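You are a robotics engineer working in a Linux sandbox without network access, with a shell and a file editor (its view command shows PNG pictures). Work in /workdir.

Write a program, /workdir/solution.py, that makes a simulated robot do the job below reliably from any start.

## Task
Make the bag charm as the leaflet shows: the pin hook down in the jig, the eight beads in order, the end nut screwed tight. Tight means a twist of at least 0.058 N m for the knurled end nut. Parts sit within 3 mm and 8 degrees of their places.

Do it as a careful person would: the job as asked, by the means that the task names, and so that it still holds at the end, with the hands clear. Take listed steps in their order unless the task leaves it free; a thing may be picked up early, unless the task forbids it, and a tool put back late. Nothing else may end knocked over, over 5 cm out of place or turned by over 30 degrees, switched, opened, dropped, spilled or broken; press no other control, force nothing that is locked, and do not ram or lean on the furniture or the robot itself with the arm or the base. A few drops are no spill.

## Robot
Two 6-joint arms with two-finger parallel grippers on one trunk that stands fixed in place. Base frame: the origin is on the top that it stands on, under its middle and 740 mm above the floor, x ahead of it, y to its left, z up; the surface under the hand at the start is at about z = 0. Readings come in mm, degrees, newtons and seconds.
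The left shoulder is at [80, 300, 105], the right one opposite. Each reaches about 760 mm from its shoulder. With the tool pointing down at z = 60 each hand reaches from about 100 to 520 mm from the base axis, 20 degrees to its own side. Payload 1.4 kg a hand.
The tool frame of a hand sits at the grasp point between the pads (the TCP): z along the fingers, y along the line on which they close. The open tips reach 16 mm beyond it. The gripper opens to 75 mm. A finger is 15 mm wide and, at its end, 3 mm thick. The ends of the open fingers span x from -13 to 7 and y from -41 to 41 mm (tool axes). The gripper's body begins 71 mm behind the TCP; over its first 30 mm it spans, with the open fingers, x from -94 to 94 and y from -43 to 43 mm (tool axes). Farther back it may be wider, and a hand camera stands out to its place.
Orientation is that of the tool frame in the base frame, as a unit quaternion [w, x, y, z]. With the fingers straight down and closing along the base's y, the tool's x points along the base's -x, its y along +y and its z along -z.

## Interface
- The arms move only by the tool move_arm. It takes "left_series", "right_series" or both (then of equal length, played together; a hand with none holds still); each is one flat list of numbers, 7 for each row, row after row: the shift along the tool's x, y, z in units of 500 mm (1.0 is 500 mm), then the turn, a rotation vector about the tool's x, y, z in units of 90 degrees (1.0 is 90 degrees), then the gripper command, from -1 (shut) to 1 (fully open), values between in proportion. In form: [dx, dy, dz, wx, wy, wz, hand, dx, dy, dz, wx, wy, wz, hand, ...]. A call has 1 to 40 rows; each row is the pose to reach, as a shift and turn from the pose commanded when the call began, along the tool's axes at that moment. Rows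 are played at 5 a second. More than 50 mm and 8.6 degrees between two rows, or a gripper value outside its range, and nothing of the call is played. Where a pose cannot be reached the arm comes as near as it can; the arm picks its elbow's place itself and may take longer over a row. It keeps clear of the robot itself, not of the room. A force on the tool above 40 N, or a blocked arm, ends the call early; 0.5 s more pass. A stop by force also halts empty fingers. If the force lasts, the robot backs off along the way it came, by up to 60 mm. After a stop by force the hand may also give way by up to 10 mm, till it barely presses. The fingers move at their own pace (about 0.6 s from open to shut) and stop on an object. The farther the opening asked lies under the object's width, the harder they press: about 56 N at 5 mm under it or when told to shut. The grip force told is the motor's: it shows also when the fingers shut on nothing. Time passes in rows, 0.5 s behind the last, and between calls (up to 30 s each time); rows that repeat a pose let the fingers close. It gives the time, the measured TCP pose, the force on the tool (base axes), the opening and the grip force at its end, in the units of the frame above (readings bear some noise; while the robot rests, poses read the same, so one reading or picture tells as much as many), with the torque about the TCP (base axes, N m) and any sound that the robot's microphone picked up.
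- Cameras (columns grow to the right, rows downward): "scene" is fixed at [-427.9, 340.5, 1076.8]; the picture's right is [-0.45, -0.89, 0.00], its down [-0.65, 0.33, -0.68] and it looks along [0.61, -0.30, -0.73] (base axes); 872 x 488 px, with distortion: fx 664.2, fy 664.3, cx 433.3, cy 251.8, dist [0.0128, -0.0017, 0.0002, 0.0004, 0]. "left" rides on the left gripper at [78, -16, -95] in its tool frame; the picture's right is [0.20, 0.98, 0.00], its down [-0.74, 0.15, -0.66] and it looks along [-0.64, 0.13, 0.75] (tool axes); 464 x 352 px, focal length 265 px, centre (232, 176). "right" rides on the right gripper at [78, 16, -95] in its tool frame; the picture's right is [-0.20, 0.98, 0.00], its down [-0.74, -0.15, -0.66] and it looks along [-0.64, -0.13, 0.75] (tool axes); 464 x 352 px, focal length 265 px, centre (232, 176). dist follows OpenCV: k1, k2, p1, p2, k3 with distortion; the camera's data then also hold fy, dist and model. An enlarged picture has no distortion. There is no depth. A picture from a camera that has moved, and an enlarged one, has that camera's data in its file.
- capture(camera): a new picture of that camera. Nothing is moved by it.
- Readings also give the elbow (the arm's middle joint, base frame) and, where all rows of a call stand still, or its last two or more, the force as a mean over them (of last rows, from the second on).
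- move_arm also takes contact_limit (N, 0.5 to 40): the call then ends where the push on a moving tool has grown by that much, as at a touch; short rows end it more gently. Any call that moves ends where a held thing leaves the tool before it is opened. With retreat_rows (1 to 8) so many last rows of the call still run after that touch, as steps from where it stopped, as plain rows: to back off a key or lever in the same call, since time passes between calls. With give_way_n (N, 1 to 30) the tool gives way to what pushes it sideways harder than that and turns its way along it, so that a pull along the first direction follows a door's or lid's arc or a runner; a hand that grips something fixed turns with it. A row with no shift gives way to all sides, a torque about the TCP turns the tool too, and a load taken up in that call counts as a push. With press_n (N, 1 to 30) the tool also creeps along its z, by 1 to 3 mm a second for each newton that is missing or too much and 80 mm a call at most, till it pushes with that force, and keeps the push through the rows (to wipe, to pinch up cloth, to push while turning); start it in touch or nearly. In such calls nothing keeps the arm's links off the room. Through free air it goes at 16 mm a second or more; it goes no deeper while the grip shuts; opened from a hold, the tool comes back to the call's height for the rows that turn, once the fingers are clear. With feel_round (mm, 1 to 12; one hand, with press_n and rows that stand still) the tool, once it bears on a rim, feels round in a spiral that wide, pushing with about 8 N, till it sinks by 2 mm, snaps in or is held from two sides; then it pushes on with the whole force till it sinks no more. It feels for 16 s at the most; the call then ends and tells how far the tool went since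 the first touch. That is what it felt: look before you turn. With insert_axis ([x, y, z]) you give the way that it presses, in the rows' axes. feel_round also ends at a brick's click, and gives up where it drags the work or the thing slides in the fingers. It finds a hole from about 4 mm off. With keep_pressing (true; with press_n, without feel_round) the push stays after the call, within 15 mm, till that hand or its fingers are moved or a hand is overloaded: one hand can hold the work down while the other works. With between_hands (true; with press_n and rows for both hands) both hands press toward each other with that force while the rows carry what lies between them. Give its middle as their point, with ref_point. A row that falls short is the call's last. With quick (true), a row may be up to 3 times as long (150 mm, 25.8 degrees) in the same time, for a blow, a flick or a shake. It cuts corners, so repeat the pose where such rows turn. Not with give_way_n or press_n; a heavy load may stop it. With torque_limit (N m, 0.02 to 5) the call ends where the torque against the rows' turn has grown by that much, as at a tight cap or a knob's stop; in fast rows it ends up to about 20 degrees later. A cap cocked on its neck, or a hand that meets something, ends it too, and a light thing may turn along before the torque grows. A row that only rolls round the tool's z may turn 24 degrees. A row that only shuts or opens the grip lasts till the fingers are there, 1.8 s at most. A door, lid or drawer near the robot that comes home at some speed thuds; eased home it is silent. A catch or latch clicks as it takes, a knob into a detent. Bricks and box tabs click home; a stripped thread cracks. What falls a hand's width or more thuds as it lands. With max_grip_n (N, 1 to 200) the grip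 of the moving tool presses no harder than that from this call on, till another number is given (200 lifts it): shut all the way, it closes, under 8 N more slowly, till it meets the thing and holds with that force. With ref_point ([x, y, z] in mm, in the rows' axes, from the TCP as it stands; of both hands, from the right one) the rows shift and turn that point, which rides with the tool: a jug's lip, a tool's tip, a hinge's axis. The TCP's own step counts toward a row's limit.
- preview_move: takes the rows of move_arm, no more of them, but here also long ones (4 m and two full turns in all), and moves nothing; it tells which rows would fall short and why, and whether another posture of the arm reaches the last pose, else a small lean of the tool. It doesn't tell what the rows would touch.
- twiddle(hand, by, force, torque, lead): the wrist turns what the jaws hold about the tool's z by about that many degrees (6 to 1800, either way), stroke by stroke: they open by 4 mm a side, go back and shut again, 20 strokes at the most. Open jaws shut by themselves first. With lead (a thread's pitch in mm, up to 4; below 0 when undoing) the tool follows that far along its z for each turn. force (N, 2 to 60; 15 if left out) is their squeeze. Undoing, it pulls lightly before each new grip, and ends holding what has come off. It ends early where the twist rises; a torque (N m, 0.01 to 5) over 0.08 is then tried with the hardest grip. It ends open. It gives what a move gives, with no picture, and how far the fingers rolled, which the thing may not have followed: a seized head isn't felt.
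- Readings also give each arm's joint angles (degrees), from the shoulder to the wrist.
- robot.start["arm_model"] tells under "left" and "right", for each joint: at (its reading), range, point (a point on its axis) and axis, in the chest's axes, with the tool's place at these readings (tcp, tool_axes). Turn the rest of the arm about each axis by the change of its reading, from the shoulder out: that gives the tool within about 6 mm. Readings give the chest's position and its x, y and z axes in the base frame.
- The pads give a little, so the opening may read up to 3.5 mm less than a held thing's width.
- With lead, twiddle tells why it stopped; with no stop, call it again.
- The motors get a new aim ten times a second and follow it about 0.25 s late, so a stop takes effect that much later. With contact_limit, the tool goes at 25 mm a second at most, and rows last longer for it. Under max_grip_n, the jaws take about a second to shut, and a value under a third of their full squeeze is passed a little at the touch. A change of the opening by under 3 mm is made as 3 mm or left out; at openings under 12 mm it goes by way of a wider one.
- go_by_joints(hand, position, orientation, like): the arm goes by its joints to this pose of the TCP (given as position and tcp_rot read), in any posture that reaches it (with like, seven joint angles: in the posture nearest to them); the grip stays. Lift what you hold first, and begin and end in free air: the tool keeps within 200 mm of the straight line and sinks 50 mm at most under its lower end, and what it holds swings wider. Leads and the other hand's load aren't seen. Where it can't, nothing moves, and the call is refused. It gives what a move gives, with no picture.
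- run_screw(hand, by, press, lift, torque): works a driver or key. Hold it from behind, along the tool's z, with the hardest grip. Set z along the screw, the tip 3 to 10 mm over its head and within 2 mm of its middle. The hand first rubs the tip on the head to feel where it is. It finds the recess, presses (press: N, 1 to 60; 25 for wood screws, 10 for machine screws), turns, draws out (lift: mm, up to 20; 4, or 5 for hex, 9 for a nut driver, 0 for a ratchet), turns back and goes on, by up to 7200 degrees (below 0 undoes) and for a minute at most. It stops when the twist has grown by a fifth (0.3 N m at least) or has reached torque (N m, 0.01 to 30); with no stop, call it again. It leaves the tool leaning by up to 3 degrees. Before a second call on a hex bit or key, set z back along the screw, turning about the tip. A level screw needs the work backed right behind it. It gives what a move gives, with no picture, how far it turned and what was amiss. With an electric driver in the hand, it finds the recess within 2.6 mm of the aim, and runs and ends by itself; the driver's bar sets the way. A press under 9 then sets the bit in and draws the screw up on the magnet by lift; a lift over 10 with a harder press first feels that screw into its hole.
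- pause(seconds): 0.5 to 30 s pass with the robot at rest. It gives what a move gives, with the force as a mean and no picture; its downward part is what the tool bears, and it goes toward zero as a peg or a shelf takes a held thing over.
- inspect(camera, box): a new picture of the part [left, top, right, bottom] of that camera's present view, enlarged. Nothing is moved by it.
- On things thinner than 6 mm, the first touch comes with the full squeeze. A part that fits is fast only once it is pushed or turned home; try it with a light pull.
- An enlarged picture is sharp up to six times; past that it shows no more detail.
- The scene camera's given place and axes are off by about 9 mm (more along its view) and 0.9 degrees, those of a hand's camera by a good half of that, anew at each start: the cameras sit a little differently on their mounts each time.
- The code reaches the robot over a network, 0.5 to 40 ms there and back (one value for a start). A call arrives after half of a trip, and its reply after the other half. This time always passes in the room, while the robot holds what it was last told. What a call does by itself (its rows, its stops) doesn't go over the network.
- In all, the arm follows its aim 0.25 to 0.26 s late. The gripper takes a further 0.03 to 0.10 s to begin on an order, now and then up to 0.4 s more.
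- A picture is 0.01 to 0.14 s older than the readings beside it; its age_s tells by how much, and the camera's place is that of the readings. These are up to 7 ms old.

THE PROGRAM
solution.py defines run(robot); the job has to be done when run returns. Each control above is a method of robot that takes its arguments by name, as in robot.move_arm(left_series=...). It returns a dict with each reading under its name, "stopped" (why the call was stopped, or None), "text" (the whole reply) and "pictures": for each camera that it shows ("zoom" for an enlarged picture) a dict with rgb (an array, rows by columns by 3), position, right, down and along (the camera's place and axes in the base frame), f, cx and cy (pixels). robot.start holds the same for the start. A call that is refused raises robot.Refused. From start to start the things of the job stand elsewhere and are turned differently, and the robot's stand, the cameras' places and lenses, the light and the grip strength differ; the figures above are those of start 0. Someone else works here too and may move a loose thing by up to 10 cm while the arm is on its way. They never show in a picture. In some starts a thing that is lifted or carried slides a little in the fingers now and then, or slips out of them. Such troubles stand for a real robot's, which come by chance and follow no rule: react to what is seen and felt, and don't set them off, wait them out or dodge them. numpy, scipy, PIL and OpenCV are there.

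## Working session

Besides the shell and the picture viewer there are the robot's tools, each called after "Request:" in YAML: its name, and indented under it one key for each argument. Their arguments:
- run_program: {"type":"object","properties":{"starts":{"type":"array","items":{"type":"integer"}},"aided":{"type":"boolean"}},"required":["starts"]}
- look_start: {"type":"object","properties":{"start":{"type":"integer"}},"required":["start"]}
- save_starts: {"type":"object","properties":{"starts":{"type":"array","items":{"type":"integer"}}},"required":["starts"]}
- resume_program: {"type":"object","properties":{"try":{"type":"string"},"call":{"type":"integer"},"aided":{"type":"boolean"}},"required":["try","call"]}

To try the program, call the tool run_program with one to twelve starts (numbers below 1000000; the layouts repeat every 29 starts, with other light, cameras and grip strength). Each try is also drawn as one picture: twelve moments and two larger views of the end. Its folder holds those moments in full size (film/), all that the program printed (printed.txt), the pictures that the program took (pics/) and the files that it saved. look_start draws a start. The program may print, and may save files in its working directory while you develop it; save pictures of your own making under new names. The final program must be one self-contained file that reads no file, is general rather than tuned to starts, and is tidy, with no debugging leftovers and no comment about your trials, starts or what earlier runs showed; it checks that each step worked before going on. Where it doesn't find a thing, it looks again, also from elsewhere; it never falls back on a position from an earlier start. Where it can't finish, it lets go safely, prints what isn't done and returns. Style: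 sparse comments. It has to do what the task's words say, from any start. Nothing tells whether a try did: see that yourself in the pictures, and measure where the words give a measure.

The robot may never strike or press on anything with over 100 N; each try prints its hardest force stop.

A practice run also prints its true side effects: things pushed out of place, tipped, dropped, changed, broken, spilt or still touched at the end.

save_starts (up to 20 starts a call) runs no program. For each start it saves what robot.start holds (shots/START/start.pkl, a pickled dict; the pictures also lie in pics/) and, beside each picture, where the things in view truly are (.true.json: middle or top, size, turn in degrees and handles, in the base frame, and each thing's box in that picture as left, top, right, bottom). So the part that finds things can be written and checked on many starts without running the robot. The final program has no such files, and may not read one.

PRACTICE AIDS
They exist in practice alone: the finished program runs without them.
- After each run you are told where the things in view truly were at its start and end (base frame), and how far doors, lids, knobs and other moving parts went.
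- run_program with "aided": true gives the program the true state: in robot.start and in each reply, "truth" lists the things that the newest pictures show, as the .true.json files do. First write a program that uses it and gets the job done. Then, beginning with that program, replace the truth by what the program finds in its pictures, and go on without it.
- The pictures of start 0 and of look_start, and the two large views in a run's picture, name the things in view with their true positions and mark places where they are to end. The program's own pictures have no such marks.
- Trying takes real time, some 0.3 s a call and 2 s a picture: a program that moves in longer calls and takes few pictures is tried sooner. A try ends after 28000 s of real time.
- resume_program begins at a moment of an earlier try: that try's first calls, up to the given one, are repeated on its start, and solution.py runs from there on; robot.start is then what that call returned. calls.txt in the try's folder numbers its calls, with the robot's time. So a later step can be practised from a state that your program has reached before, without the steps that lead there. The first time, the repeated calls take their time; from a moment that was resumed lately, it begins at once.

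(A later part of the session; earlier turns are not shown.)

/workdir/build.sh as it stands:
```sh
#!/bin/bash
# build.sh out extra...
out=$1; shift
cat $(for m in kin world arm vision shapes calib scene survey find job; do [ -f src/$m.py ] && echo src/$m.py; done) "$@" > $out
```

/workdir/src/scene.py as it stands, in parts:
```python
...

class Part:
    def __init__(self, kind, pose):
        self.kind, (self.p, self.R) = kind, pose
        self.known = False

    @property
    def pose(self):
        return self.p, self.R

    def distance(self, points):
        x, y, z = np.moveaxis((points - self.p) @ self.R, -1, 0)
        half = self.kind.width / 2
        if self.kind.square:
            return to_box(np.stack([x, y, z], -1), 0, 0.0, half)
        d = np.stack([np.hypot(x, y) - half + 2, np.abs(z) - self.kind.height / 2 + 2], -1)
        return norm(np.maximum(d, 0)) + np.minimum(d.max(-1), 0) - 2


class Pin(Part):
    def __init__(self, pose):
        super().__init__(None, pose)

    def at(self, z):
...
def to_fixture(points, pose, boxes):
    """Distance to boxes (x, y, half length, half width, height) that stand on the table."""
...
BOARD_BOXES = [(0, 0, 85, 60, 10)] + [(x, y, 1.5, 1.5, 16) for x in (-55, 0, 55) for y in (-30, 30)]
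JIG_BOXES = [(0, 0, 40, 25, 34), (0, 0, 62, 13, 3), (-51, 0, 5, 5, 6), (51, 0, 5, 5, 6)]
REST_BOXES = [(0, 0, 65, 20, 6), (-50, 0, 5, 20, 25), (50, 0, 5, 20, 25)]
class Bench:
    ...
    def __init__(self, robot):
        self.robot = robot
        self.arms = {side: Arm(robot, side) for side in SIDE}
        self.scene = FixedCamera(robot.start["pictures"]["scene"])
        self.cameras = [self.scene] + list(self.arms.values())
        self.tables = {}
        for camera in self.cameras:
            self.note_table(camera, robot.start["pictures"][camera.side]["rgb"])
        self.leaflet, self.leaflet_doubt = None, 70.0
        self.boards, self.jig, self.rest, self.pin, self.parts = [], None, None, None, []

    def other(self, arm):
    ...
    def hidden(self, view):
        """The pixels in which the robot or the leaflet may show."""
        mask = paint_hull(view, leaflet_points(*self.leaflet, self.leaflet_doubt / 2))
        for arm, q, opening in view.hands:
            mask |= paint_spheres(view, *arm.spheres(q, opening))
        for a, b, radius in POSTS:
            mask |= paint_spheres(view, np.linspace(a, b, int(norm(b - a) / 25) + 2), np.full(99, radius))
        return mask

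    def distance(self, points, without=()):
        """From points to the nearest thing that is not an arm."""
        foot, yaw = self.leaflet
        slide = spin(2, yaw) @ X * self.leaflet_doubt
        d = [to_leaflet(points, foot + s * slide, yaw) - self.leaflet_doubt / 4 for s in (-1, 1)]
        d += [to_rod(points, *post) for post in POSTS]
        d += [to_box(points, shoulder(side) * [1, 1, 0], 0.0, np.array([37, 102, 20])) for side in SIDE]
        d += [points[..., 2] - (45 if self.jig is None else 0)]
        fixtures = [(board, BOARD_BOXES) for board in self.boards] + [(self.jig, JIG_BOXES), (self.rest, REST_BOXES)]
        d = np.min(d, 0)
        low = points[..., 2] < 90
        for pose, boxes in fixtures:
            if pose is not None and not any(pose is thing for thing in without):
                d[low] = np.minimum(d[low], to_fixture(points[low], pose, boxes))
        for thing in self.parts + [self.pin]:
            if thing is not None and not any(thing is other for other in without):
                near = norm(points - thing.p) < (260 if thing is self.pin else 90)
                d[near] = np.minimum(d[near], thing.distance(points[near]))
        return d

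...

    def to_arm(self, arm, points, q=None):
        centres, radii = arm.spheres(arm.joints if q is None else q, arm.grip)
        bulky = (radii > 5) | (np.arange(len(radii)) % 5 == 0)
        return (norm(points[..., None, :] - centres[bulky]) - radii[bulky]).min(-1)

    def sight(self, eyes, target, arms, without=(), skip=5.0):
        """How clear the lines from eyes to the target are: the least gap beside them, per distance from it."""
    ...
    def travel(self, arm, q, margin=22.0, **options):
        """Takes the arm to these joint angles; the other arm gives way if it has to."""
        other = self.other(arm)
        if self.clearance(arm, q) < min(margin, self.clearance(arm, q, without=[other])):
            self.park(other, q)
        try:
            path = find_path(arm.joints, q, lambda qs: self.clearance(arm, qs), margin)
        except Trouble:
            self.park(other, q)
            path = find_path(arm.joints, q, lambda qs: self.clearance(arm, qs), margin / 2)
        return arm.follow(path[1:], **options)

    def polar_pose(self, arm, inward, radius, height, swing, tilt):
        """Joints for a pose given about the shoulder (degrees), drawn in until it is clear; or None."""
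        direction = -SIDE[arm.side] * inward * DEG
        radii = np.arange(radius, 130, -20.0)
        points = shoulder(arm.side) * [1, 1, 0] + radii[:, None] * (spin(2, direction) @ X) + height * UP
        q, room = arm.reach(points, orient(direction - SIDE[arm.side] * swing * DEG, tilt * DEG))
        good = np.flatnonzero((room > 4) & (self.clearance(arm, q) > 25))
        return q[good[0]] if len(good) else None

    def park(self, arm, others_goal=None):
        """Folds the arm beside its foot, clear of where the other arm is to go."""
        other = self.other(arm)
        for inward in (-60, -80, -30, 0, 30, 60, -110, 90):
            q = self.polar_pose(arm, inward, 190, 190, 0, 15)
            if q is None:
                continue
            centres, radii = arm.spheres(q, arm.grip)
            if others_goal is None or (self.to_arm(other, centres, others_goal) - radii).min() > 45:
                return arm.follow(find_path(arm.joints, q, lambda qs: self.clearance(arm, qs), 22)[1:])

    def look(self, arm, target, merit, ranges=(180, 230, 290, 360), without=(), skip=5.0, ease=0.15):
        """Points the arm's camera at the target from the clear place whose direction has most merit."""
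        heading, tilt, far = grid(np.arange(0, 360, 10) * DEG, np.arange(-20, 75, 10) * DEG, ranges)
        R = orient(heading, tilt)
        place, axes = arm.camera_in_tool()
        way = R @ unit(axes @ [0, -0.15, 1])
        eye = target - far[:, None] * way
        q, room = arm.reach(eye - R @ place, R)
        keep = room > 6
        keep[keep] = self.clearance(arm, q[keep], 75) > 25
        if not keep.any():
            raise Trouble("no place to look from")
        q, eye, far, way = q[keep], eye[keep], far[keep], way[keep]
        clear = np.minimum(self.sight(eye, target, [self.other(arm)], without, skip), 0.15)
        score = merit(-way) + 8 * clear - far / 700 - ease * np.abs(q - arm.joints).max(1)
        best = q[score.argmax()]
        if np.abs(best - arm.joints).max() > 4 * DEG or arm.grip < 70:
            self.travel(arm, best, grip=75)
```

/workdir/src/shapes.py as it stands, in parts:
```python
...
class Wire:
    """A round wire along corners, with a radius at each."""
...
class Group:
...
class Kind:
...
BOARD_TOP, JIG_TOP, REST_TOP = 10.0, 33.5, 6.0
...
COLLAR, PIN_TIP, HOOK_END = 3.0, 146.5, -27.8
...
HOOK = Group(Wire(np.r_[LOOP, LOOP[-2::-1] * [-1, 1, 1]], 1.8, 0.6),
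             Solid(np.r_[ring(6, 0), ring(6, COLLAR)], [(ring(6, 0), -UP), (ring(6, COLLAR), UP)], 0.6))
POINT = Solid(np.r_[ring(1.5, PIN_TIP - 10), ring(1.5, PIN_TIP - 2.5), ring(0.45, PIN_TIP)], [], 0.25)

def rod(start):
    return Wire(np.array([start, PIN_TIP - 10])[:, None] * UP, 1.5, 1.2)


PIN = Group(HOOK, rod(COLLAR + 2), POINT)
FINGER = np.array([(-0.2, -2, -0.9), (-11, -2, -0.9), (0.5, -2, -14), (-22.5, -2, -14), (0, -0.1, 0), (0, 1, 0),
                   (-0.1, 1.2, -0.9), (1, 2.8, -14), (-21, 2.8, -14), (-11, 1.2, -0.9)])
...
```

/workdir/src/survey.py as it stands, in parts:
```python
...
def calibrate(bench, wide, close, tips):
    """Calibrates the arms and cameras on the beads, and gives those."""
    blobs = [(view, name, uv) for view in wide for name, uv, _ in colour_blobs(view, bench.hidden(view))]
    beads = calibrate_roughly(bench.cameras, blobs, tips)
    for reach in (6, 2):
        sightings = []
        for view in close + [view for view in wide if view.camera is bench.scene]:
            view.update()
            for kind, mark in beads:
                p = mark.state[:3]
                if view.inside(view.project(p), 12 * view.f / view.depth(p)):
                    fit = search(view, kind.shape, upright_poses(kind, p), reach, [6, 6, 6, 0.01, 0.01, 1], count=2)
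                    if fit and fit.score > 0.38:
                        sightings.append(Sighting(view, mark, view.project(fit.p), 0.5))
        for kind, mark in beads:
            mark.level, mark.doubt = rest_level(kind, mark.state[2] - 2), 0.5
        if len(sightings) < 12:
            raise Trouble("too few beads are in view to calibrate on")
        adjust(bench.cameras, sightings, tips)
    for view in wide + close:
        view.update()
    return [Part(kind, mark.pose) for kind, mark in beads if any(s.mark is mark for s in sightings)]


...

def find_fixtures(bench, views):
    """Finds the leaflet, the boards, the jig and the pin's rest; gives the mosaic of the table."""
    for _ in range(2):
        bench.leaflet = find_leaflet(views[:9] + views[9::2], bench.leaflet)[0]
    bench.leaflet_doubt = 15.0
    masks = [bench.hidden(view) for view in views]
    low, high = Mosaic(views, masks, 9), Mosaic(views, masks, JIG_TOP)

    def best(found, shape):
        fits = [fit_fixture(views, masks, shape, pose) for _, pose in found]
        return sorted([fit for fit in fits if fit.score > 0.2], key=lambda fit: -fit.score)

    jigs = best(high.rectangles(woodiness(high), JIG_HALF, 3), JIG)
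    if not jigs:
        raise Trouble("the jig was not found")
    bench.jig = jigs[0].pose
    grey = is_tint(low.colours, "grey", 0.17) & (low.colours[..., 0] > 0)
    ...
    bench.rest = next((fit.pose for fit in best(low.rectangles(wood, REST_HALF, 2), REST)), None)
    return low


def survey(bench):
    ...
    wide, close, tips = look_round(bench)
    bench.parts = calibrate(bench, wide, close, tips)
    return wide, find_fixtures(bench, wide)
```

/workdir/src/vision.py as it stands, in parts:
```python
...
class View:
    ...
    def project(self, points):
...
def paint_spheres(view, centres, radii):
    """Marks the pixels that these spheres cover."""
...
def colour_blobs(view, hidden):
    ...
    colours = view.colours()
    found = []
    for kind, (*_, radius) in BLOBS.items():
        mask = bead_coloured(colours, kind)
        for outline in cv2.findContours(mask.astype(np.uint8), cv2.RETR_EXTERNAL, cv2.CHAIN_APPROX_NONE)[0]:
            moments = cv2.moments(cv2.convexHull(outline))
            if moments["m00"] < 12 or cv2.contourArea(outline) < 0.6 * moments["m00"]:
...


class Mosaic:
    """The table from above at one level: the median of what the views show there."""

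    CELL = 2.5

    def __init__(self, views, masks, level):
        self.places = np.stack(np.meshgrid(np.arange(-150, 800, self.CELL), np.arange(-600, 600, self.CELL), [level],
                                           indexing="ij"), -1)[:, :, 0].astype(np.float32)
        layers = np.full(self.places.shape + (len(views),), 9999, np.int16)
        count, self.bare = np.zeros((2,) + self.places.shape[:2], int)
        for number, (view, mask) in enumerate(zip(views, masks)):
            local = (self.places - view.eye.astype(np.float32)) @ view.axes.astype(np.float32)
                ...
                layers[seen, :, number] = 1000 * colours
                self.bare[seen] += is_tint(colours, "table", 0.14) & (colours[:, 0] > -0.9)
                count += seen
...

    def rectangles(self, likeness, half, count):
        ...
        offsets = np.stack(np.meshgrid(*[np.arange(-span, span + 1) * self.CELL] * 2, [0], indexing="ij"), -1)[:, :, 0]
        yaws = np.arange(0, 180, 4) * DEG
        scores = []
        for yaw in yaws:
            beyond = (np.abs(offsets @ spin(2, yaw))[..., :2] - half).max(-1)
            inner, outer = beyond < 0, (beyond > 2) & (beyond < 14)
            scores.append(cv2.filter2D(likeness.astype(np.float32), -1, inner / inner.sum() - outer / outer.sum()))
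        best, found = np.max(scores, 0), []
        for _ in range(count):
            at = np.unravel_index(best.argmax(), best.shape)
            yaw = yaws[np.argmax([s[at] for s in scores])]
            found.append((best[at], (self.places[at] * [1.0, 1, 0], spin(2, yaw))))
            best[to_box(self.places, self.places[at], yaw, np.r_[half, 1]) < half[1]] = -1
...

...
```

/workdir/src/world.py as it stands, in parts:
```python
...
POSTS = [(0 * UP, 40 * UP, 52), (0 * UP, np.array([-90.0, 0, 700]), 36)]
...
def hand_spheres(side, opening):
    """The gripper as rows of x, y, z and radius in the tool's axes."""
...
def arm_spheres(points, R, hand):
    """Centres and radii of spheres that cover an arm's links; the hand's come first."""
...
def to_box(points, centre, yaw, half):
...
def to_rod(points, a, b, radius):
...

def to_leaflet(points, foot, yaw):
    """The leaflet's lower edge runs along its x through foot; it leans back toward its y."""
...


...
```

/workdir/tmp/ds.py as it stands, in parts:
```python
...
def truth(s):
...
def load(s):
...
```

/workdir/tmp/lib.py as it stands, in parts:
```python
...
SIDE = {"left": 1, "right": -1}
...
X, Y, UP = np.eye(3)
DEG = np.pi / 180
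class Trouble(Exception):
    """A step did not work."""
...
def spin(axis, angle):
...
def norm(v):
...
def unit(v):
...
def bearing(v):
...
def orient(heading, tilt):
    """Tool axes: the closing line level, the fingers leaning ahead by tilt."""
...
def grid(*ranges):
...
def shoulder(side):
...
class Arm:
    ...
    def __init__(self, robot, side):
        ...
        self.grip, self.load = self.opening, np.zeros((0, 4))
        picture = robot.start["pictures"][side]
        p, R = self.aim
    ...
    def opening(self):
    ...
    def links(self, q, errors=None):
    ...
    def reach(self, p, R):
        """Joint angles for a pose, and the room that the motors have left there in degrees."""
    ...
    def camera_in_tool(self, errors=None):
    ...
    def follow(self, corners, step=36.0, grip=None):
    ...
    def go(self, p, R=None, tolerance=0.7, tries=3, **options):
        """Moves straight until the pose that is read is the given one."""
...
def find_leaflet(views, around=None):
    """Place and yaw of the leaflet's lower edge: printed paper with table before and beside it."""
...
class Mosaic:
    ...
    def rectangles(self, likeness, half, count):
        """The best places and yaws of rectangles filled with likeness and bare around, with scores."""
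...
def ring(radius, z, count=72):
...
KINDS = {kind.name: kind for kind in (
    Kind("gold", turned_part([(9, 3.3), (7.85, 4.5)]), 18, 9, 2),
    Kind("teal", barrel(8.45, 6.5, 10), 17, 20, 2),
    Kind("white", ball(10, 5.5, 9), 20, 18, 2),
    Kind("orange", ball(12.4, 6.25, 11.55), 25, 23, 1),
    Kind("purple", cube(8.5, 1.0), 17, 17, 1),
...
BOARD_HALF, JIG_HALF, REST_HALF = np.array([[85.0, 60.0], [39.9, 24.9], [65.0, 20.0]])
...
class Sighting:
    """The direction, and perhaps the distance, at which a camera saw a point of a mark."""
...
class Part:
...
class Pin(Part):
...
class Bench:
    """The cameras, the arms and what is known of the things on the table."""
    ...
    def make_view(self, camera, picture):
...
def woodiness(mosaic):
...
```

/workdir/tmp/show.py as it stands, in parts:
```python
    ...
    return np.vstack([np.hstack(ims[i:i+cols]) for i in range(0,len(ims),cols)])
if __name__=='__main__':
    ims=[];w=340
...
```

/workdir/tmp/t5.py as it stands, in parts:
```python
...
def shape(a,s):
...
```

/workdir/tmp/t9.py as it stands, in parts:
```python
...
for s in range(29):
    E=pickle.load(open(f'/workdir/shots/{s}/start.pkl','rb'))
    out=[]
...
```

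View /workdir/tmp/o.png

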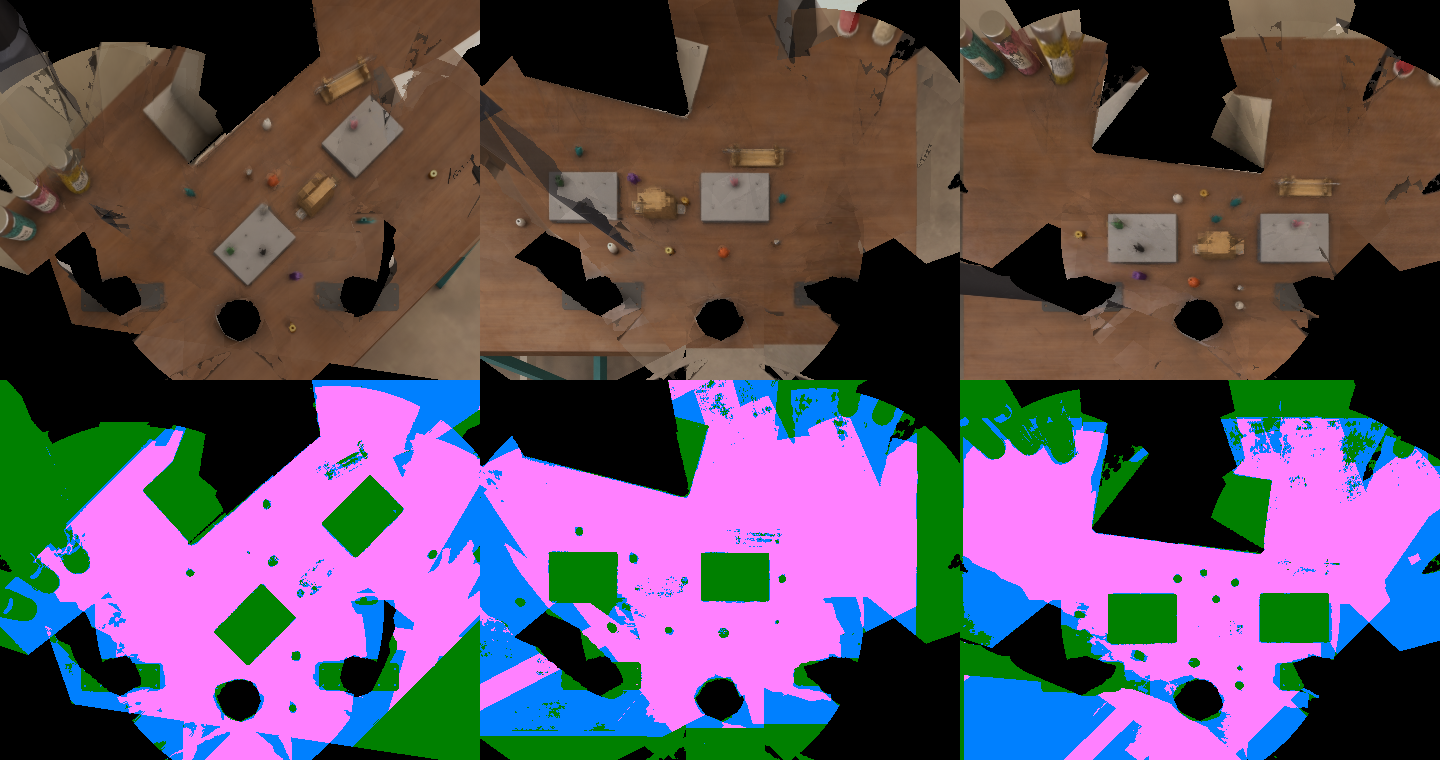

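```bash
cd /workdir && python - <<'E'
s=open('src/scene.py').read()
s=s.replace('''class Part:
    def __init__(self, kind, pose):
        self.kind, (self.p, self.R) = kind, pose
        self.known = False
''','''class Part:
    def __init__(self, kind, pose):
        self.kind, (self.p, self.R) = kind, pose
        self.placed = False
''')
s=s.replace('''    def distance(self, points):
        x, y, z = np.moveaxis((points - self.p) @ self.R, -1, 0)
''','''    def spheres(self):
        return np.array([[0, 0, 0, 0.6 * max(self.kind.width, self.kind.height)]])

    def distance(self, points):
        x, y, z = np.moveaxis((points - self.p) @ self.R, -1, 0)
''')
s=s.replace('''        super().__init__(None, pose)
''','''        super().__init__(PIN_KIND, pose)

    def spheres(self):
        return np.array([(0, 0, z, 9) for z in np.arange(-19, PIN_TIP, 16)])
''')
s=s.replace('''        self.boards, self.jig, self.rest, self.pin, self.parts = [], None, None, None, []
''','''        self.boards, self.jig, self.rest, self.clutter = [], None, None, None
        self.pin, self.parts, self.views = None, [], []
''')
s=s.replace('''            mask |= paint_spheres(view, np.linspace(a, b, int(norm(b - a) / 25) + 2), np.full(99, radius))
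        return mask
''','''            mask |= paint_spheres(view, np.linspace(a, b, int(norm(b - a) / 25) + 2), np.full(99, radius))
        if view.camera is self.scene:
            dark = cv2.blur(view.rgb[..., 0], (5, 5)) < 0.6 * np.exp(view.table[0])
            size = int(view.f / 35)
            mask |= cv2.dilate(cv2.erode(dark.astype(np.uint8), np.ones((size, size))), np.ones((2 * size,) * 2)) > 0
        return mask

    def fixtures(self):
        found = [(board, BOARD_BOXES) for board in self.boards] + [(self.jig, JIG_BOXES), (self.rest, REST_BOXES)]
        return [(pose, boxes) for pose, boxes in found if pose is not None]

    def ground(self, p):
        """The level of what lies under a point."""
        under = [boxes[0][4] for pose, boxes in self.fixtures() if to_fixture(p * [1, 1, 0], pose, boxes[:1]) < 0]
        return max(under, default=0.0)
''')
old=s[s.index("        d += [points[..., 2] - (45 if"):s.index("    def to_arm(")]
new='''        d += [points[..., 2] - (CLUTTER_TOP if self.clutter is None else 0)]
        d = np.min(d, 0)
        low = points[..., 2] < 90
        for pose, boxes in self.fixtures():
            if not any(pose is thing for thing in without):
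                near = low & (norm(points - pose[0]) < 190)
                d[near] = np.minimum(d[near], to_fixture(points[near], pose, boxes))
        if self.clutter is not None and not any(self.clutter is thing for thing in without):
            d = np.minimum(d, np.hypot(Mosaic.at(self.clutter, points), np.maximum(points[..., 2] - CLUTTER_TOP, 0)))
        for thing in self.parts + [self.pin]:
            if thing is not None and not any(thing is other for other in without):
                near = norm(points - thing.p) < (260 if thing is self.pin else 90)
                d[near] = np.minimum(d[near], thing.distance(points[near]))
        return d

    def clearance(self, arm, q, opening=None, without=()):
        """The least gap between the arm with its load and anything else; the other arm may be left out."""
        hand = np.r_[hand_spheres(arm.side, max(arm.opening, arm.grip) if opening is None else opening), arm.load]
        centres, radii = arm_spheres(*arm.links(q), hand)
        room = (self.distance(centres[..., :-3, :], without) - 1.15 * radii[:-3]).min(-1)
        bulky = (radii > 8) | (np.arange(len(radii)) % 5 == 0)
        on_hand = np.flatnonzero(bulky[:len(hand)])
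        own = norm(centres[..., on_hand, None, :] - centres[..., None, -3:, :]) - radii[-3:] - radii[on_hand, None]
        room = np.minimum(room, own.min((-1, -2)) + 10)
        if not any(self.other(arm) is thing for thing in without):
            room = np.minimum(room, (self.to_arm(self.other(arm), centres[..., bulky, :]) - radii[bulky]).min(-1) - 15)
        return room

'''
s=s.replace(old,new)
s=s.replace("centres, radii = arm.spheres(arm.joints if q is None else q, arm.grip)","centres, radii = arm.spheres(arm.joints if q is None else q, arm.opening)")
s=s.replace("centres, radii = arm.spheres(q, arm.grip)","centres, radii = arm.spheres(q, arm.opening)")
s=s.replace('''JIG_BOXES = [(0, 0, 40, 25, 34)''','''CLUTTER_TOP = 85.0
JIG_BOXES = [(0, 0, 40, 25, JIG_TOP)''')
s=s.replace("        return arm.follow(path[1:], **options)","        arm.follow(path[1:], **options)")
s=s.replace('''        good = np.flatnonzero((room > 4) & (self.clearance(arm, q) > 25))''','''        good = np.flatnonzero((room > 4) & (self.clearance(arm, q) > 18))''')
old=s[s.index("    def look("):]
new='''    def look(self, arm, target, merit, ranges=(190, 240, 300, 370), without=(), skip=5.0):
        """Points the arm's camera at the target from the clear place whose direction has most merit."""
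        heading, tilt, far = grid(np.arange(0, 360, 10) * DEG, np.arange(-20, 75, 10) * DEG, ranges)
        R = orient(heading, tilt)
        place, axes = arm.camera_in_tool()
        way = R @ unit(axes @ [0, -0.15, 1])
        eye = target - far[:, None] * way
        q, room = arm.reach(eye - R @ place, R)
        keep = (room > 6) & ((eye - R @ place)[:, 2] > 60)
        keep[keep] = self.clearance(arm, q[keep], 75) > 22
        if not keep.any():
            raise Trouble("no place to look from")
        q, eye, far, way = q[keep], eye[keep], far[keep], way[keep]
        clear = np.minimum(self.sight(eye, target, [self.other(arm)], without, skip), 0.15)
        score = merit(-way) + 8 * clear - far / 700 - 0.15 * np.abs(q - arm.joints).max(1)
        best = q[score.argmax()]
        if np.abs(best - arm.joints).max() > 4 * DEG or arm.grip < 70:
            self.travel(arm, best, grip=75)
'''
s=s.replace(old,new)
open('src/scene.py','w').write(s)

s=open('src/shapes.py').read()
old=s[s.index("def rod(start):"):s.index("FINGER = ")]
new='''def rod(low, high=PIN_TIP - 10):
    return Wire(np.array([low, high])[:, None] * UP, 1.5, 1.2)


PIN_KIND = Kind("pin", Group(HOOK, rod(COLLAR + 2), POINT), 3, PIN_TIP, 1)
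'''
s=s.replace(old,new)
open('src/shapes.py','w').write(s)

s=open('src/vision.py').read()
s=s.replace('''    CELL = 2.5

    def __init__(self, views, masks, level):
        self.places = np.stack(np.meshgrid(np.arange(-150, 800, self.CELL), np.arange(-600, 600, self.CELL), [level],
                                           indexing="ij"), -1)[:, :, 0].astype(np.float32)
''','''    CELL, CORNER, SHAPE = 2.5, np.array([-250, -700]), (420, 560)

    @classmethod
    def at(cls, image, points):
        cell = np.clip(np.rint((points[..., :2] - cls.CORNER) / cls.CELL).astype(int), 0, np.array(cls.SHAPE) - 1)
        return image[cell[..., 0], cell[..., 1]]

    def __init__(self, views, masks, level):
        flat = np.dstack(np.indices(self.SHAPE)) * self.CELL + self.CORNER
        self.places = np.dstack([flat, np.full(self.SHAPE, level)]).astype(np.float32)
''')
s=s.replace('''        count, self.bare = np.zeros((2,) + self.places.shape[:2], int)
''','''        count, self.bare = np.zeros(self.SHAPE, int), np.zeros(self.SHAPE, bool)
''').replace('self.bare[seen] += is_tint','self.bare[seen] |= is_tint')
s=s.replace('''        best, found = np.max(scores, 0), []
        for _ in range(count):
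            at = np.unravel_index(best.argmax(), best.shape)
            yaw = yaws[np.argmax([s[at] for s in scores])]
''','''        found = []
        for _ in range(count):
            at = np.unravel_index(best.argmax(), best.shape)
            yaw = yaws[at]
''').replace('''        yaws = np.arange(0, 180, 4) * DEG
        scores = []
        for yaw in yaws:
''','''        best, yaws = np.zeros((2,) + self.SHAPE)
        for yaw in np.arange(0, 180, 4) * DEG:
''').replace('''            scores.append(cv2.filter2D(likeness.astype(np.float32), -1, inner / inner.sum() - outer / outer.sum()))
''','''            score = cv2.filter2D(likeness.astype(np.float32), -1, inner / inner.sum() - outer / outer.sum())
            yaws[score > best] = yaw
            best = np.maximum(best, score)
''')
open('src/vision.py','w').write(s)

s=open('src/survey.py').read()
s=s.replace('''                        sightings.append(Sighting(view, mark, view.project(fit.p), 0.5))
''','''                        sightings.append(Sighting(view, mark, view.project(fit.p), 0.5))
            view.fields.clear()
''')
s=s.replace('''def find_fixtures(bench, views):
    """Finds the leaflet, the boards, the jig and the pin's rest; gives the mosaic of the table."""''','''def clutter_map(bench, mosaic):
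    """Distances to the large unknown things: where no view shows bare table."""
    flat = mosaic.places * [1, 1, 0]
    known = [to_fixture(flat, *fixture) for fixture in bench.fixtures()] + [to_feet(flat) - 10]
    unknown = (mosaic.seen & ~mosaic.bare & (np.min(known, 0) > 8)).astype(np.uint8)
    large = cv2.morphologyEx(unknown, cv2.MORPH_OPEN, cv2.getStructuringElement(cv2.MORPH_ELLIPSE, (13, 13)))
    return np.maximum(cv2.distanceTransform(1 - large, cv2.DIST_L2, 5) * mosaic.CELL - 10, 0)


def find_fixtures(bench, views):
    """Finds the leaflet, the boards, the jig, the pin's rest and the clutter."""''')
s=s.replace("    return low\n","    bench.clutter = clutter_map(bench, low)\n    for view in views:\n        view.fields.clear()\n")
s=s.replace("    return wide, find_fixtures(bench, wide)\n","    bench.views = wide\n    find_fixtures(bench, wide)\n")
open('src/survey.py','w').write(s)

s=open('src/world.py').read()
s=s.replace('''def to_leaflet(''','''def to_feet(points):
    plates = [to_box(points, shoulder(side) * [1, 1, 0], 0.0, np.array([37, 102, 20])) for side in SIDE]
    return np.min(plates + [to_rod(points, *post) for post in POSTS], 0)


def to_leaflet(''')
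open('src/world.py','w').write(s)
s=open('src/scene.py').read()
s=s.replace('''        d += [to_rod(points, *post) for post in POSTS]
        d += [to_box(points, shoulder(side) * [1, 1, 0], 0.0, np.array([37, 102, 20])) for side in SIDE]
        d += [points[..., 2] - (CLUTTER_TOP if self.clutter is None else 0)]
        d = np.min(d, 0)
''','''        d = np.min(d + [to_feet(points), points[..., 2] - (CLUTTER_TOP if self.clutter is None else 0)], 0)
''')
open('src/scene.py','w').write(s)
E
cat > src/plan.py <<'E'


# ---------------------------------------------------------------- planning

LIFT, RETREAT = 50.0, 40.0


class Grasp:
    """How an arm holds a part: the part's place and axes in the tool's axes."""

    def __init__(self, arm, part, p, R, width, opening):
        self.arm, self.part, self.p, self.R = arm, part, p, R
        self.width, self.opening = width, opening

    def tool(self, p, R):
        """The tool's pose that gives the part this pose."""
        R = R @ self.R.T
        return p - R @ self.p, R

    def held(self):
        p, R = self.arm.pose
        return p + R @ self.p, R @ self.R

    def note(self, p, R):
        """Takes this as the part's present pose."""
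        place, axes = self.arm.pose
        self.p, self.R = (p - place) @ axes, axes.T @ R
        spheres = self.part.spheres()
        self.arm.load = np.c_[self.p + spheres[:, :3] @ self.R.T, spheres[:, 3]]

    def bring(self, p, R, **options):
        return self.arm.go(*self.tool(p, R), **options)


def ways_to_take(part, by_ends):
    """Tool axes in the part's axes, the point on its axis to grip and the width there."""
    kind, tilts = part.kind, np.arange(-180, 180, 5) * DEG
    if kind is PIN_KIND:
        around, tilt, station = grid(np.r_[-20:21:10, 160:201:10] * DEG, tilts, [36.0, 50, 65, 80, 92])
        return orient(around, tilt), station, np.full(len(tilt), kind.width)
    around, tilt = grid(np.arange(0, 360, 90 if kind.square else 10) * DEG, tilts)
    axes, widths = orient(around, tilt), np.full(len(tilt), kind.width)
    if by_ends:
        axes = np.concatenate([axes] + [spin(0, s * np.pi / 2) @ orient(0.0, tilts) for s in (-1, 1)])
        widths = np.r_[widths, np.full(2 * len(tilts), kind.height)]
    return axes, np.zeros(len(axes)), widths


def grasps(bench, arm, part, by_ends, without):
    """The ways in which the arm can take the part where it lies, with their merits."""
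    axes, station, width = ways_to_take(part, by_ends)
    way, depth = grid(np.flatnonzero((part.R @ axes)[:, 2, 2] < -0.6), [9.0, 11, 12.5, 14, 14.8])
    R = part.R @ axes[way]
    point = np.c_[np.interp(depth, [9, 15], [-1.5, 1.5]), 0 * depth, depth]
    hold = point - station[way, None] * axes[way, 2]
    p = part.p - np.einsum("nij,nj->ni", R, hold)
    q, room = arm.reach(p + np.array([0, 15, LIFT])[:, None, None] * UP, R)
    room, gap, play = room.min(0), np.zeros(len(p)), np.zeros(len(p))
    without = [part, bench.other(arm), *without]
    for size, slack in itertools.product(np.unique(width), (5.0, 9.0, 16.0)):
        test = np.flatnonzero((room > 4) & (width[way] == size) & ((slack == 5) | (gap > 1)))
        for level in q:
            found = bench.clearance(arm, level[test], size + slack + 3, without)
            test, found = test[found > 1], found[found > 1]
            if level is q[0] or level.base is q and np.shares_memory(level, q[0]):
                least = dict(zip(test, found))
        gap[test], play[test] = [least[i] for i in test], slack
    merit = (0.2 * np.minimum(gap, 4) + 0.08 * play + 0.03 * np.minimum(room, 25) - 0.25 * np.maximum(depth - 10, 0)
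             - 0.01 * station[way] - 2 * np.abs(R[:, 2, 1]))
    return [(merit[i], Grasp(arm, part, hold[i], axes[way[i]].T, width[way[i]], width[way[i]] + play[i]))
            for i in np.flatnonzero(play > 0)]
E
```

```text
(no output)
```

```bash
cd /workdir && export OMP_NUM_THREADS=1 OPENBLAS_NUM_THREADS=1 && python - <<'E'
s=open('src/plan.py').read()
s=s[:s.index("    for size, slack in itertools.product")]+'''    for size, slack in itertools.product(np.unique(width), (5.0, 9.0, 16.0)):
        test = np.flatnonzero((room > 4) & (width[way] == size) & ((slack == 5) | (play > 0)))
        found = bench.clearance(arm, q[0, test], size + slack + 3, without)
        test, found = test[found > 1], found[found > 1]
        clear = bench.clearance(arm, q[1:, test], size + slack + 3, without).min(0) > 2
        gap[test[clear]], play[test[clear]] = found[clear], slack
    merit = (0.2 * np.minimum(gap, 4) + 0.08 * play + 0.03 * np.minimum(room, 25) - 0.25 * np.maximum(depth - 10, 0)
             - 0.01 * station[way] - 2 * np.abs(R[:, 2, 1]))
    return [(merit[i], Grasp(arm, part, hold[i], axes[way[i]].T, width[way[i]], width[way[i]] + play[i]))
            for i in np.flatnonzero(play > 0)]


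def placing(bench, grasp, axes, places, need, merit=0.0):
    """The best of these axes for taking the part down through the places, the first `need` at least.

    Gives its merit, the axes, the first place and the last clear one; or None.
    """
    arm = grasp.arm
    places = np.broadcast_to(places, (len(axes),) + np.shape(places)[-2:])
    p, R = grasp.tool(places, axes[:, None])
    q, room = arm.reach(p, R)
    room = np.minimum.accumulate(np.minimum(room, arm.reach(p[:, -1:] - RETREAT * R[..., 2], R)[1] + 3), 1)
    merit = merit + 0.03 * np.minimum(room[:, need - 1], 25)
    rows = np.flatnonzero((room[:, need - 1] > 5) & (merit > -5))
    rows = rows[np.argsort(-merit[rows])[:24]]
    gap = np.minimum.accumulate(bench.clearance(arm, q[rows], grasp.width + 10, [grasp.part, bench.other(arm)]), 1)
    count = np.sum((gap > 1.5) & (room[rows] > 5), 1)
    options = [(merit[i] + 0.015 * norm(places[i, n - 1] - places[i, 0]) + 0.1 * min(clear, 5),
                axes[i], places[i, 0], places[i, n - 1]) for i, n, clear in zip(rows, count, gap[:, need - 1]) if n >= need]
    return max(options, key=lambda option: option[0], default=None)


def plan(bench, part, goal, by_ends=False, without=()):
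    """The best grasp from which goal(grasp) finds a placing, or None."""
    best = {}
    for arm in bench.arms.values():
        for merit, grasp in grasps(bench, arm, part, by_ends, without):
            pose = np.r_[grasp.R[:, 2], grasp.R[:, 0] if part.kind is PIN_KIND else [], grasp.p @ grasp.R[:, 2] // 15]
            key = arm, tuple(np.round(pose if part.kind is PIN_KIND else pose[:3], 2))
            if key not in best or merit > best[key][0]:
                best[key] = merit, grasp
    options = [(merit + found[0], grasp) for merit, grasp in best.values() for found in [goal(grasp)] if found]
    return max(options, key=lambda option: option[0], default=(0, None))[1]


def into_jig(bench):
    centre, R = bench.jig
    places = centre + (JIG_TOP + np.array([[50], [35], [15], [0]])) * UP
    return lambda grasp: placing(bench, grasp, R @ spin(2, [0, np.pi]), places, 4)


def onto_pin(bench, kind, seat):
    """The goal of a bead or the nut whose middle is to come to this height on the pin."""
    yaws = np.arange(0, 360, 90 if kind.square else 10) * DEG
    axes = bench.jig[1] @ spin(2, yaws)
    if kind.name != "nut":
        axes = np.r_[axes, axes @ spin(0, np.pi)]
    heights = np.arange(seat, PIN_TIP + kind.height / 2 + 32, 6.0)[::-1]
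    need = np.sum(heights > PIN_TIP - kind.height / 2 - 10)
    places = bench.pin.p + heights[:, None] * bench.pin.R[:, 2]
    return lambda grasp: placing(bench, grasp, axes, places, need)


def onto_table(bench, part):
    """The goal of a part that is put down in a free place, upright or pointing away from the arm."""
    x, y = grid(np.arange(120, 480, 20.0), np.arange(-400, 420, 20.0))
    spots = np.c_[x, y, 0 * x]
    around = spots[:, None] + np.r_[ring(15, 0, 4), ring(35, 0, 8), ring(60, 0, 12)] + 24 * UP
    room = bench.distance(around, [part]).min(1)
    spots = spots[np.argsort(norm(spots - bench.jig[0]) / 40 - room)[:12]]
    heading, tilt = grid(np.arange(0, 360, 15) * DEG, np.arange(-30, 36, 5) * DEG)

    def goal(grasp):
        foot = shoulder(grasp.arm.side) * [1, 1, 0]
        spot = min(spots, key=lambda p: abs(norm(p - foot) - 330))
        axes = orient(heading, tilt) @ grasp.R
        axis = axes[..., 2] * (1 if part.kind.name == "nut" else np.sign(axes[:, 2:, 2] + 1e-6))
        slant, outward = np.arccos(np.clip(axis[:, 2], -1, 1)) / DEG, unit(axis[:, :2]) @ unit(spot - foot)[:2]
        lying = 2 * (outward if part.kind.name == "nut" else np.abs(outward)) - np.abs(slant - 90) / 20
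        merit = np.select([slant < 16, np.abs(slant - 90) < 31, slant > 170], [4 - slant / 10, lying, -3.0], -9.0)
        low = -(axes[:, 2] @ part.kind.shape.points.T).min(1)
        return placing(bench, grasp, axes, spot + (low[:, None] + [LIFT, 20, 1.5])[..., None] * UP, 3, merit)
    return goal
'''
open('src/plan.py','w').write(s)
s=open('src/scene.py').read()
s=s.replace('''        """The least gap between the arm with its load and anything else; the other arm may be left out."""
        hand = np.r_[hand_spheres(arm.side, max(arm.opening, arm.grip) if opening is None else opening), arm.load]
''','''        """The least gap between the arm and anything else: as it is, or empty at the given opening."""
        if opening is None:
            hand = np.r_[hand_spheres(arm.side, max(arm.opening, arm.grip)), arm.load]
        else:
            hand = hand_spheres(arm.side, opening)
''')
open('src/scene.py','w').write(s)
E
sed -i 's/survey find job/survey find plan job/' build.sh && ./build.sh tmp/lib.py && cat > tmp/lay.py <<'E'
from ds import *
JIGS={1:(179,-48,90),3:(283,151,90),8:(180,-99,90),19:(280,100,90),24:(305,-191,135),26:(279,-2,90)}
def allthings(s):
    T=[]
    for c in ('scene','left','right'):
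        for t in json.load(open(f'/workdir/shots/{s}/pics/000_{c}.true.json'))['things']:
            if not any(u['name']==t['name'] and u['centre']==t['centre'] for u in T): T.append(t)
    return T
def layout(s):
    start=pickle.load(open(f'/workdir/shots/{s}/start.pkl','rb')); b=Bench(types.SimpleNamespace(start=start)); T=allthings(s)
    get=lambda n:[t for t in T if t['name']==n]
    P=lambda t:(np.array(t['centre'])*[1,1,0],spin(2,t['yaw']*DEG))
    b.boards=[P(t) for t in get('bead board')]
    pin=get('charm pin')[0]; way=spin(2,(pin['yaw']-90)*DEG)@X
    b.pin=Pin((np.array(pin['centre'])*[1,1,0]+21.5*UP-59.35*way,np.c_[UP,np.cross(way,UP),way]))
    b.rest=(b.pin.at(63.5)*[1,1,0],spin(2,(pin['yaw']-90)*DEG))
    b.leaflet=find_leaflet([b.make_view(b.scene,start['pictures']['scene'])])[0]; b.leaflet_doubt=15
    if get('leaflet'):
        t=get('leaflet')[0]; R=spin(2,t['yaw']*DEG); b.leaflet=(np.array(t['centre'])*[1,1,0]-R@Y*67,t['yaw']*DEG)
    b.clutter=np.full(Mosaic.SHAPE,500.,np.float32)
    for k,c,tilt,yaw in truth(s): b.parts.append(Part(KINDS[k],(c,spin(2,yaw*DEG)@spin(1,tilt*DEG))))
    return b,T
if __name__=='__main__':
    for s in range(29):
        b,T=layout(s)
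        v=b.make_view(b.scene,b.robot.start['pictures']['scene']); m=Mosaic([v],[np.zeros(v.rgb.shape[:2],bool)],JIG_TOP)
        sc,(p,R)=m.rectangles(woodiness(m)*(to_fixture(m.places*[1,1,0],b.rest,REST_BOXES)>50)*(norm(m.places-[260,0,33])<260),JIG_HALF,1)[0]
        print(s,[ (tuple(x[0][:2]),round(bearing(x[1][:,0])/DEG)) for x in b.boards].__repr__().replace('np.float64',''),p[:2],round(bearing(R[:,0])/DEG),round(sc,2))
E
python tmp/lay.py
```

```text
0 [(((385.0), (-166.0)), -45)] [232.5 -42.5] 132 0.57
1 [(((205.0), (-240.0)), -90), (((205.0), (140.0)), -90)] [192.5 -52.5] 88 0.63
2 [(((256.0), (237.0)), -75), (((305.0), (-140.0)), -90)] [282.5  50. ] 88 0.7
3 [(((305.0), (340.0)), -90), (((305.0), (-40.0)), -90)] [270. 150.] 92 0.65
4 [(((345.0), (335.0)), -88), (((316.0), (-83.0)), -82)] [277.5 152.5] 88 0.73
5 [(((331.0), (329.0)), -89), (((305.0), (-90.0)), -90)] [260.   92.5] 92 0.69
6 [(((305.0), (-240.0)), -90), (((311.0), (115.0)), -84)] [285. -65.] 92 0.63
7 [(((305.0), (-240.0)), -90), (((305.0), (140.0)), -90)] [262.5 -50. ] 92 0.69
8 [(((205.0), (-290.0)), -90)] [ 200. -105.] 92 0.72
9 [(((205.0), (190.0)), -90), (((205.0), (-190.0)), -90)] [187.5   2.5] 92 0.66
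10 [(((305.0), (240.0)), -90), (((292.0), (-162.0)), -71)] [270.   42.5] 92 0.68
11 [(((540.0), (5.0)), 0), (((160.0), (5.0)), 0)] [350. -30.] 0 0.55
12 [(((205.0), (240.0)), -90), (((223.0), (-137.0)), -90)] [172.5  40. ] 92 0.65
13 [(((305.0), (340.0)), -90), (((305.0), (-40.0)), -90)] [277.5 157.5] 88 0.61
14 [(((255.0), (-190.0)), -90), (((255.0), (190.0)), -90)] [235.  -5.] 88 0.63
15 [(((305.0), (340.0)), -90), (((254.0), (-30.0)), -111)] [262.5 152.5] 84 0.59
16 [(((205.0), (-240.0)), -90)] [190. -65.] 88 0.64
17 [(((305.0), (240.0)), -90), (((305.0), (-140.0)), -90)] [265.  40.] 92 0.74
18 [(((305.0), (240.0)), -90), (((189.0), (-172.0)), -92)] [277.5  42.5] 88 0.65
19 [(((301.0), (284.0)), -117), (((305.0), (-90.0)), -90)] [282.5 125. ] 92 0.66
20 [(((326.0), (331.0)), -101)] [267.5 142.5] 96 0.55
21 [(((211.0), (252.0)), -78), (((222.0), (-153.0)), -110)] [285.   52.5] 92 0.62
22 [(((310.0), (266.0)), -92), (((305.0), (-140.0)), -90)] [265.  70.] 88 0.7
23 [(((305.0), (-240.0)), -90), (((321.0), (183.0)), -113)] [287.5 -65. ] 92 0.64
24 [(((456.0), (-308.0)), -45)] [ 307.5 -187.5] 132 0.67
25 [(((305.0), (340.0)), -90), (((311.0), (-68.0)), -96)] [285. 135.] 92 0.7
26 [(((314.0), (-209.0)), -87), (((305.0), (190.0)), -90)] [265. -20.] 92 0.71
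27 [(((305.0), (190.0)), -90), (((305.0), (-190.0)), -90)] [275.   5.] 92 0.73
28 [(((205.0), (240.0)), -90)] [182.5  37.5] 92 0.69
```

```bash
cd /workdir && export OMP_NUM_THREADS=1 OPENBLAS_NUM_THREADS=1 && python - <<'E'
s=open('tmp/lay.py').read()
s=s[:s.index("if __name__")]
s=s.replace(s[s.index("JIGS="):s.index("def allthings")],"""JIGS={0:(233,-47,135),1:(180,-50),2:(280,50),3:(280,150),4:(280,150),5:(280,100),6:(280,-50),7:(280,-50),8:(180,-100),9:(180,0),10:(280,50),11:(350,-20,0),12:(180,50),13:(280,150),14:(230,0),15:(280,150),16:(180,-50),17:(280,50),18:(280,50),19:(280,100),20:(280,150),21:(280,50),22:(280,50),23:(280,-50),24:(305,-191,135),25:(280,150),26:(280,0),27:(280,0),28:(180,50)}
""").replace("    return b,T","    j=JIGS[s]+(90,); b.jig=(np.array([j[0],j[1],0.]),spin(2,j[2]*DEG))\n    return b,T")
open('tmp/lay.py','w').write(s)
E
cat > tmp/t23.py <<'E'
from lay import *
def tell(g):
    if g is None: return 'NONE'
    p,R=g.tool(*g.part.pose); return '%s t%.0f/%.0f z%.0f o%.0f'%(g.arm.side[0],np.degrees(np.arctan2(-R[2,0],-R[2,2])),np.degrees(np.arcsin(R[2,1])),(g.p+ (0 if g.part.kind is not PIN_KIND else 0))[2],g.opening-g.width)
for s in map(int,sys.argv[1:]):
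    b,T=layout(s); t=time.time(); g=plan(b,b.pin,into_jig(b))
    print(s,'pin',tell(g),g and (g.R[:,2],(g.p@g.R[:,2]).round()),'%.1fs'%(time.time()-t))
E
python tmp/t23.py $(seq 0 28)
```

```text
0 pin NONE None 3.9s
1 pin r t-35/-0 z30 o16 (array([-0.82,  0.  , -0.57]), np.float64(-40.0)) 7.0s
2 pin r t-35/-0 z30 o16 (array([-0.82,  0.  , -0.57]), np.float64(-40.0)) 6.0s
3 pin r t-35/-0 z30 o16 (array([-0.82,  0.  , -0.57]), np.float64(-40.0)) 6.0s
4 pin r t-25/-0 z45 o16 (array([-0.91,  0.  , -0.42]), np.float64(-84.0)) 4.6s
5 pin r t-35/-0 z30 o16 (array([-0.82,  0.  , -0.57]), np.float64(-40.0)) 6.0s
6 pin r t-30/10 z27 o16 (array([-0.87,  0.  , -0.5 ]), np.float64(-39.0)) 5.4s
7 pin r t-30/10 z27 o16 (array([-0.87,  0.  , -0.5 ]), np.float64(-39.0)) 5.9s
8 pin r t-35/-0 z30 o16 (array([-0.82,  0.  , -0.57]), np.float64(-40.0)) 6.5s
9 pin r t-35/-0 z30 o16 (array([-0.82,  0.  , -0.57]), np.float64(-40.0)) 7.9s
10 pin r t-35/-0 z30 o16 (array([-0.82,  0.  , -0.57]), np.float64(-40.0)) 5.0s
11 pin NONE None 2.0s
12 pin r t-35/-0 z30 o16 (array([-0.82,  0.  , -0.57]), np.float64(-40.0)) 6.7s
13 pin r t-35/-0 z38 o16 (array([-0.82,  0.  , -0.57]), np.float64(-54.0)) 4.2s
14 pin r t-35/-0 z30 o16 (array([-0.82,  0.  , -0.57]), np.float64(-40.0)) 7.2s
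15 pin r t-30/-0 z42 o16 (array([-0.87,  0.  , -0.5 ]), np.float64(-68.0)) 4.0s
16 pin r t-35/-0 z30 o16 (array([-0.82,  0.  , -0.57]), np.float64(-40.0)) 7.7s
17 pin r t-30/-0 z27 o16 (array([-0.87,  0.  , -0.5 ]), np.float64(-39.0)) 6.7s
18 pin r t-25/-0 z24 o16 (array([-0.91,  0.  , -0.42]), np.float64(-38.0)) 5.6s
19 pin l t-30/20 z27 o16 (array([-0.87,  0.  , -0.5 ]), np.float64(-39.0)) 5.0s
20 pin r t-35/-0 z30 o16 (array([-0.82,  0.  , -0.57]), np.float64(-40.0)) 5.0s
21 pin r t-35/-0 z30 o16 (array([-0.82,  0.  , -0.57]), np.float64(-40.0)) 5.1s
22 pin r t-35/-0 z30 o16 (array([-0.82,  0.  , -0.57]), np.float64(-40.0)) 6.5s
23 pin r t-30/-0 z27 o16 (array([-0.87,  0.  , -0.5 ]), np.float64(-39.0)) 5.6s
24 pin NONE None 2.1s
25 pin NONE None 4.5s
26 pin r t-25/10 z24 o16 (array([-0.91,  0.  , -0.42]), np.float64(-38.0)) 5.0s
27 pin r t-30/-0 z42 o16 (array([-0.87,  0.  , -0.5 ]), np.float64(-68.0)) 4.7s
28 pin r t-35/-0 z30 o16 (array([-0.82,  0.  , -0.57]), np.float64(-40.0)) 5.6s
```

```bash
cd /workdir && export OMP_NUM_THREADS=1 OPENBLAS_NUM_THREADS=1 && cat > tmp/t24.py <<'E'
from lay import *
import collections
for s in (0,11,24,25,19,4):
    b,T=layout(s); print('==',s,b.pin.p,b.pin.R[:,2],b.leaflet)
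    a,tilt,st=grid(np.arange(0,360,10)*DEG,np.arange(-180,180,5)*DEG,[36.,50,65,80,92])
    G=orient(a,tilt); hold=np.array([-1.5,0,9])-st[:,None]*G[:,2]
    for arm in b.arms.values():
        def ok(pose,lifts,without):
            R=pose[1]@G; p=pose[0]-np.einsum('nij,nj->ni',R,hold); q,room=arm.reach(p+np.array(lifts)[:,None,None]*UP,R); room=room.min(0)
            i=np.flatnonzero((room>4)&(R[:,2,2]<.3)); gap=np.zeros(len(a)); gap[i]=b.clearance(arm,q[0,i],12,[b.pin,b.other(arm)]); return room>4,gap>1.5,room
        r0,g0,room0=ok(b.pin.pose,[0,50],[])
        P=[ok((b.jig[0]+JIG_TOP*UP,b.jig[1]@spin(2,y)),[0,50],[]) for y in (0,np.pi)]
        g1=P[0][1]|P[1][1]; both=np.flatnonzero(g0&g1)
        print(arm.side,'pick',r0.sum(),g0.sum(),'place',g1.sum(),'both',len(both))
        room=np.minimum(room0,np.maximum(P[0][2]*P[0][1],P[1][2]*P[1][1]))
        for i in both[np.argsort(-room[both])[:3]]: print('   ',round(a[i]/DEG),round(tilt[i]/DEG),st[i],room[i].round(),(b.pin.R@G[i])[2])
E
python tmp/t24.py
```

```text
== 0 [473.29 -81.89  21.5 ] [ 0.67 -0.74  0.  ] (array([346.2 , 232.75,   0.  ]), -0.9075712110370514)
left pick 1744 71 place 2840 both 0
right pick 2115 582 place 3320 both 29
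    240 65 50.0 30.0 [ 0.21  0.87 -0.45]
    240 65 36.0 27.0 [ 0.21  0.87 -0.45]
    230 65 50.0 26.0 [ 0.27  0.77 -0.58]
== 11 [487.74 124.32  21.5 ] [ 0.98 -0.19  0.  ] (array([420.53, 271.6 ,   0.  ]), -0.2792526803190927)
left pick 1326 235 place 2356 both 0
right pick 1873 106 place 2742 both 0
== 24 [ 561.33 -209.6    21.5 ] [ 0.5  -0.87  0.  ] (array([550.21, -26.83,   0.  ]), -0.8377580409572782)
left pick 375 0 place 1178 both 0
right pick 2104 446 place 3458 both 23
    220 65 50.0 17.0 [ 0.32  0.64 -0.69]
    210 75 50.0 17.0 [ 0.22  0.5  -0.84]
    220 70 65.0 16.0 [ 0.26  0.64 -0.72]
== 25 [472.35  -5.24  21.5 ] [-0.29 -0.96  0.  ] (array([583.5 , 132.83,   0.  ]), -1.4486232791552935)
left pick 2072 389 place 3422 both 13
    220 65 50.0 12.0 [ 0.32  0.64 -0.69]
    220 70 65.0 11.0 [ 0.26  0.64 -0.72]
    230 65 50.0 10.0 [ 0.27  0.77 -0.58]
right pick 1390 431 place 1746 both 33
    40 -60 80.0 20.0 [-0.38 -0.64 -0.66]
    40 -60 65.0 20.0 [-0.38 -0.64 -0.66]
    40 -60 50.0 20.0 [-0.38 -0.64 -0.66]
== 19 [484.02  45.34  21.5 ] [-0.44 -0.9   0.  ] (array([583.16, 143.67,   0.  ]), -1.6406094968746698)
left pick 1946 638 place 3302 both 28
    210 60 36.0 18.0 [ 0.43  0.5  -0.75]
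    200 70 65.0 18.0 [ 0.32  0.34 -0.88]
    200 65 50.0 17.0 [ 0.4   0.34 -0.85]
right pick 1303 377 place 2148 both 47
    40 -60 36.0 25.0 [-0.38 -0.64 -0.66]
    40 -55 36.0 24.0 [-0.44 -0.64 -0.63]
    40 -60 50.0 23.0 [-0.38 -0.64 -0.66]
== 4 [430.07  25.31  21.5 ] [-0.03 -1.    0.  ] (array([547.01, 164.17,   0.  ]), -1.5882496193148399)
left pick 1611 312 place 3408 both 7
    220 70 50.0 7.0 [ 0.26  0.64 -0.72]
    220 65 36.0 6.0 [ 0.32  0.64 -0.69]
    210 75 50.0 6.0 [ 0.22  0.5  -0.84]
right pick 1715 410 place 1698 both 27
    40 -60 80.0 20.0 [-0.38 -0.64 -0.66]
    40 -60 65.0 20.0 [-0.38 -0.64 -0.66]
    40 -60 50.0 20.0 [-0.38 -0.64 -0.66]
```

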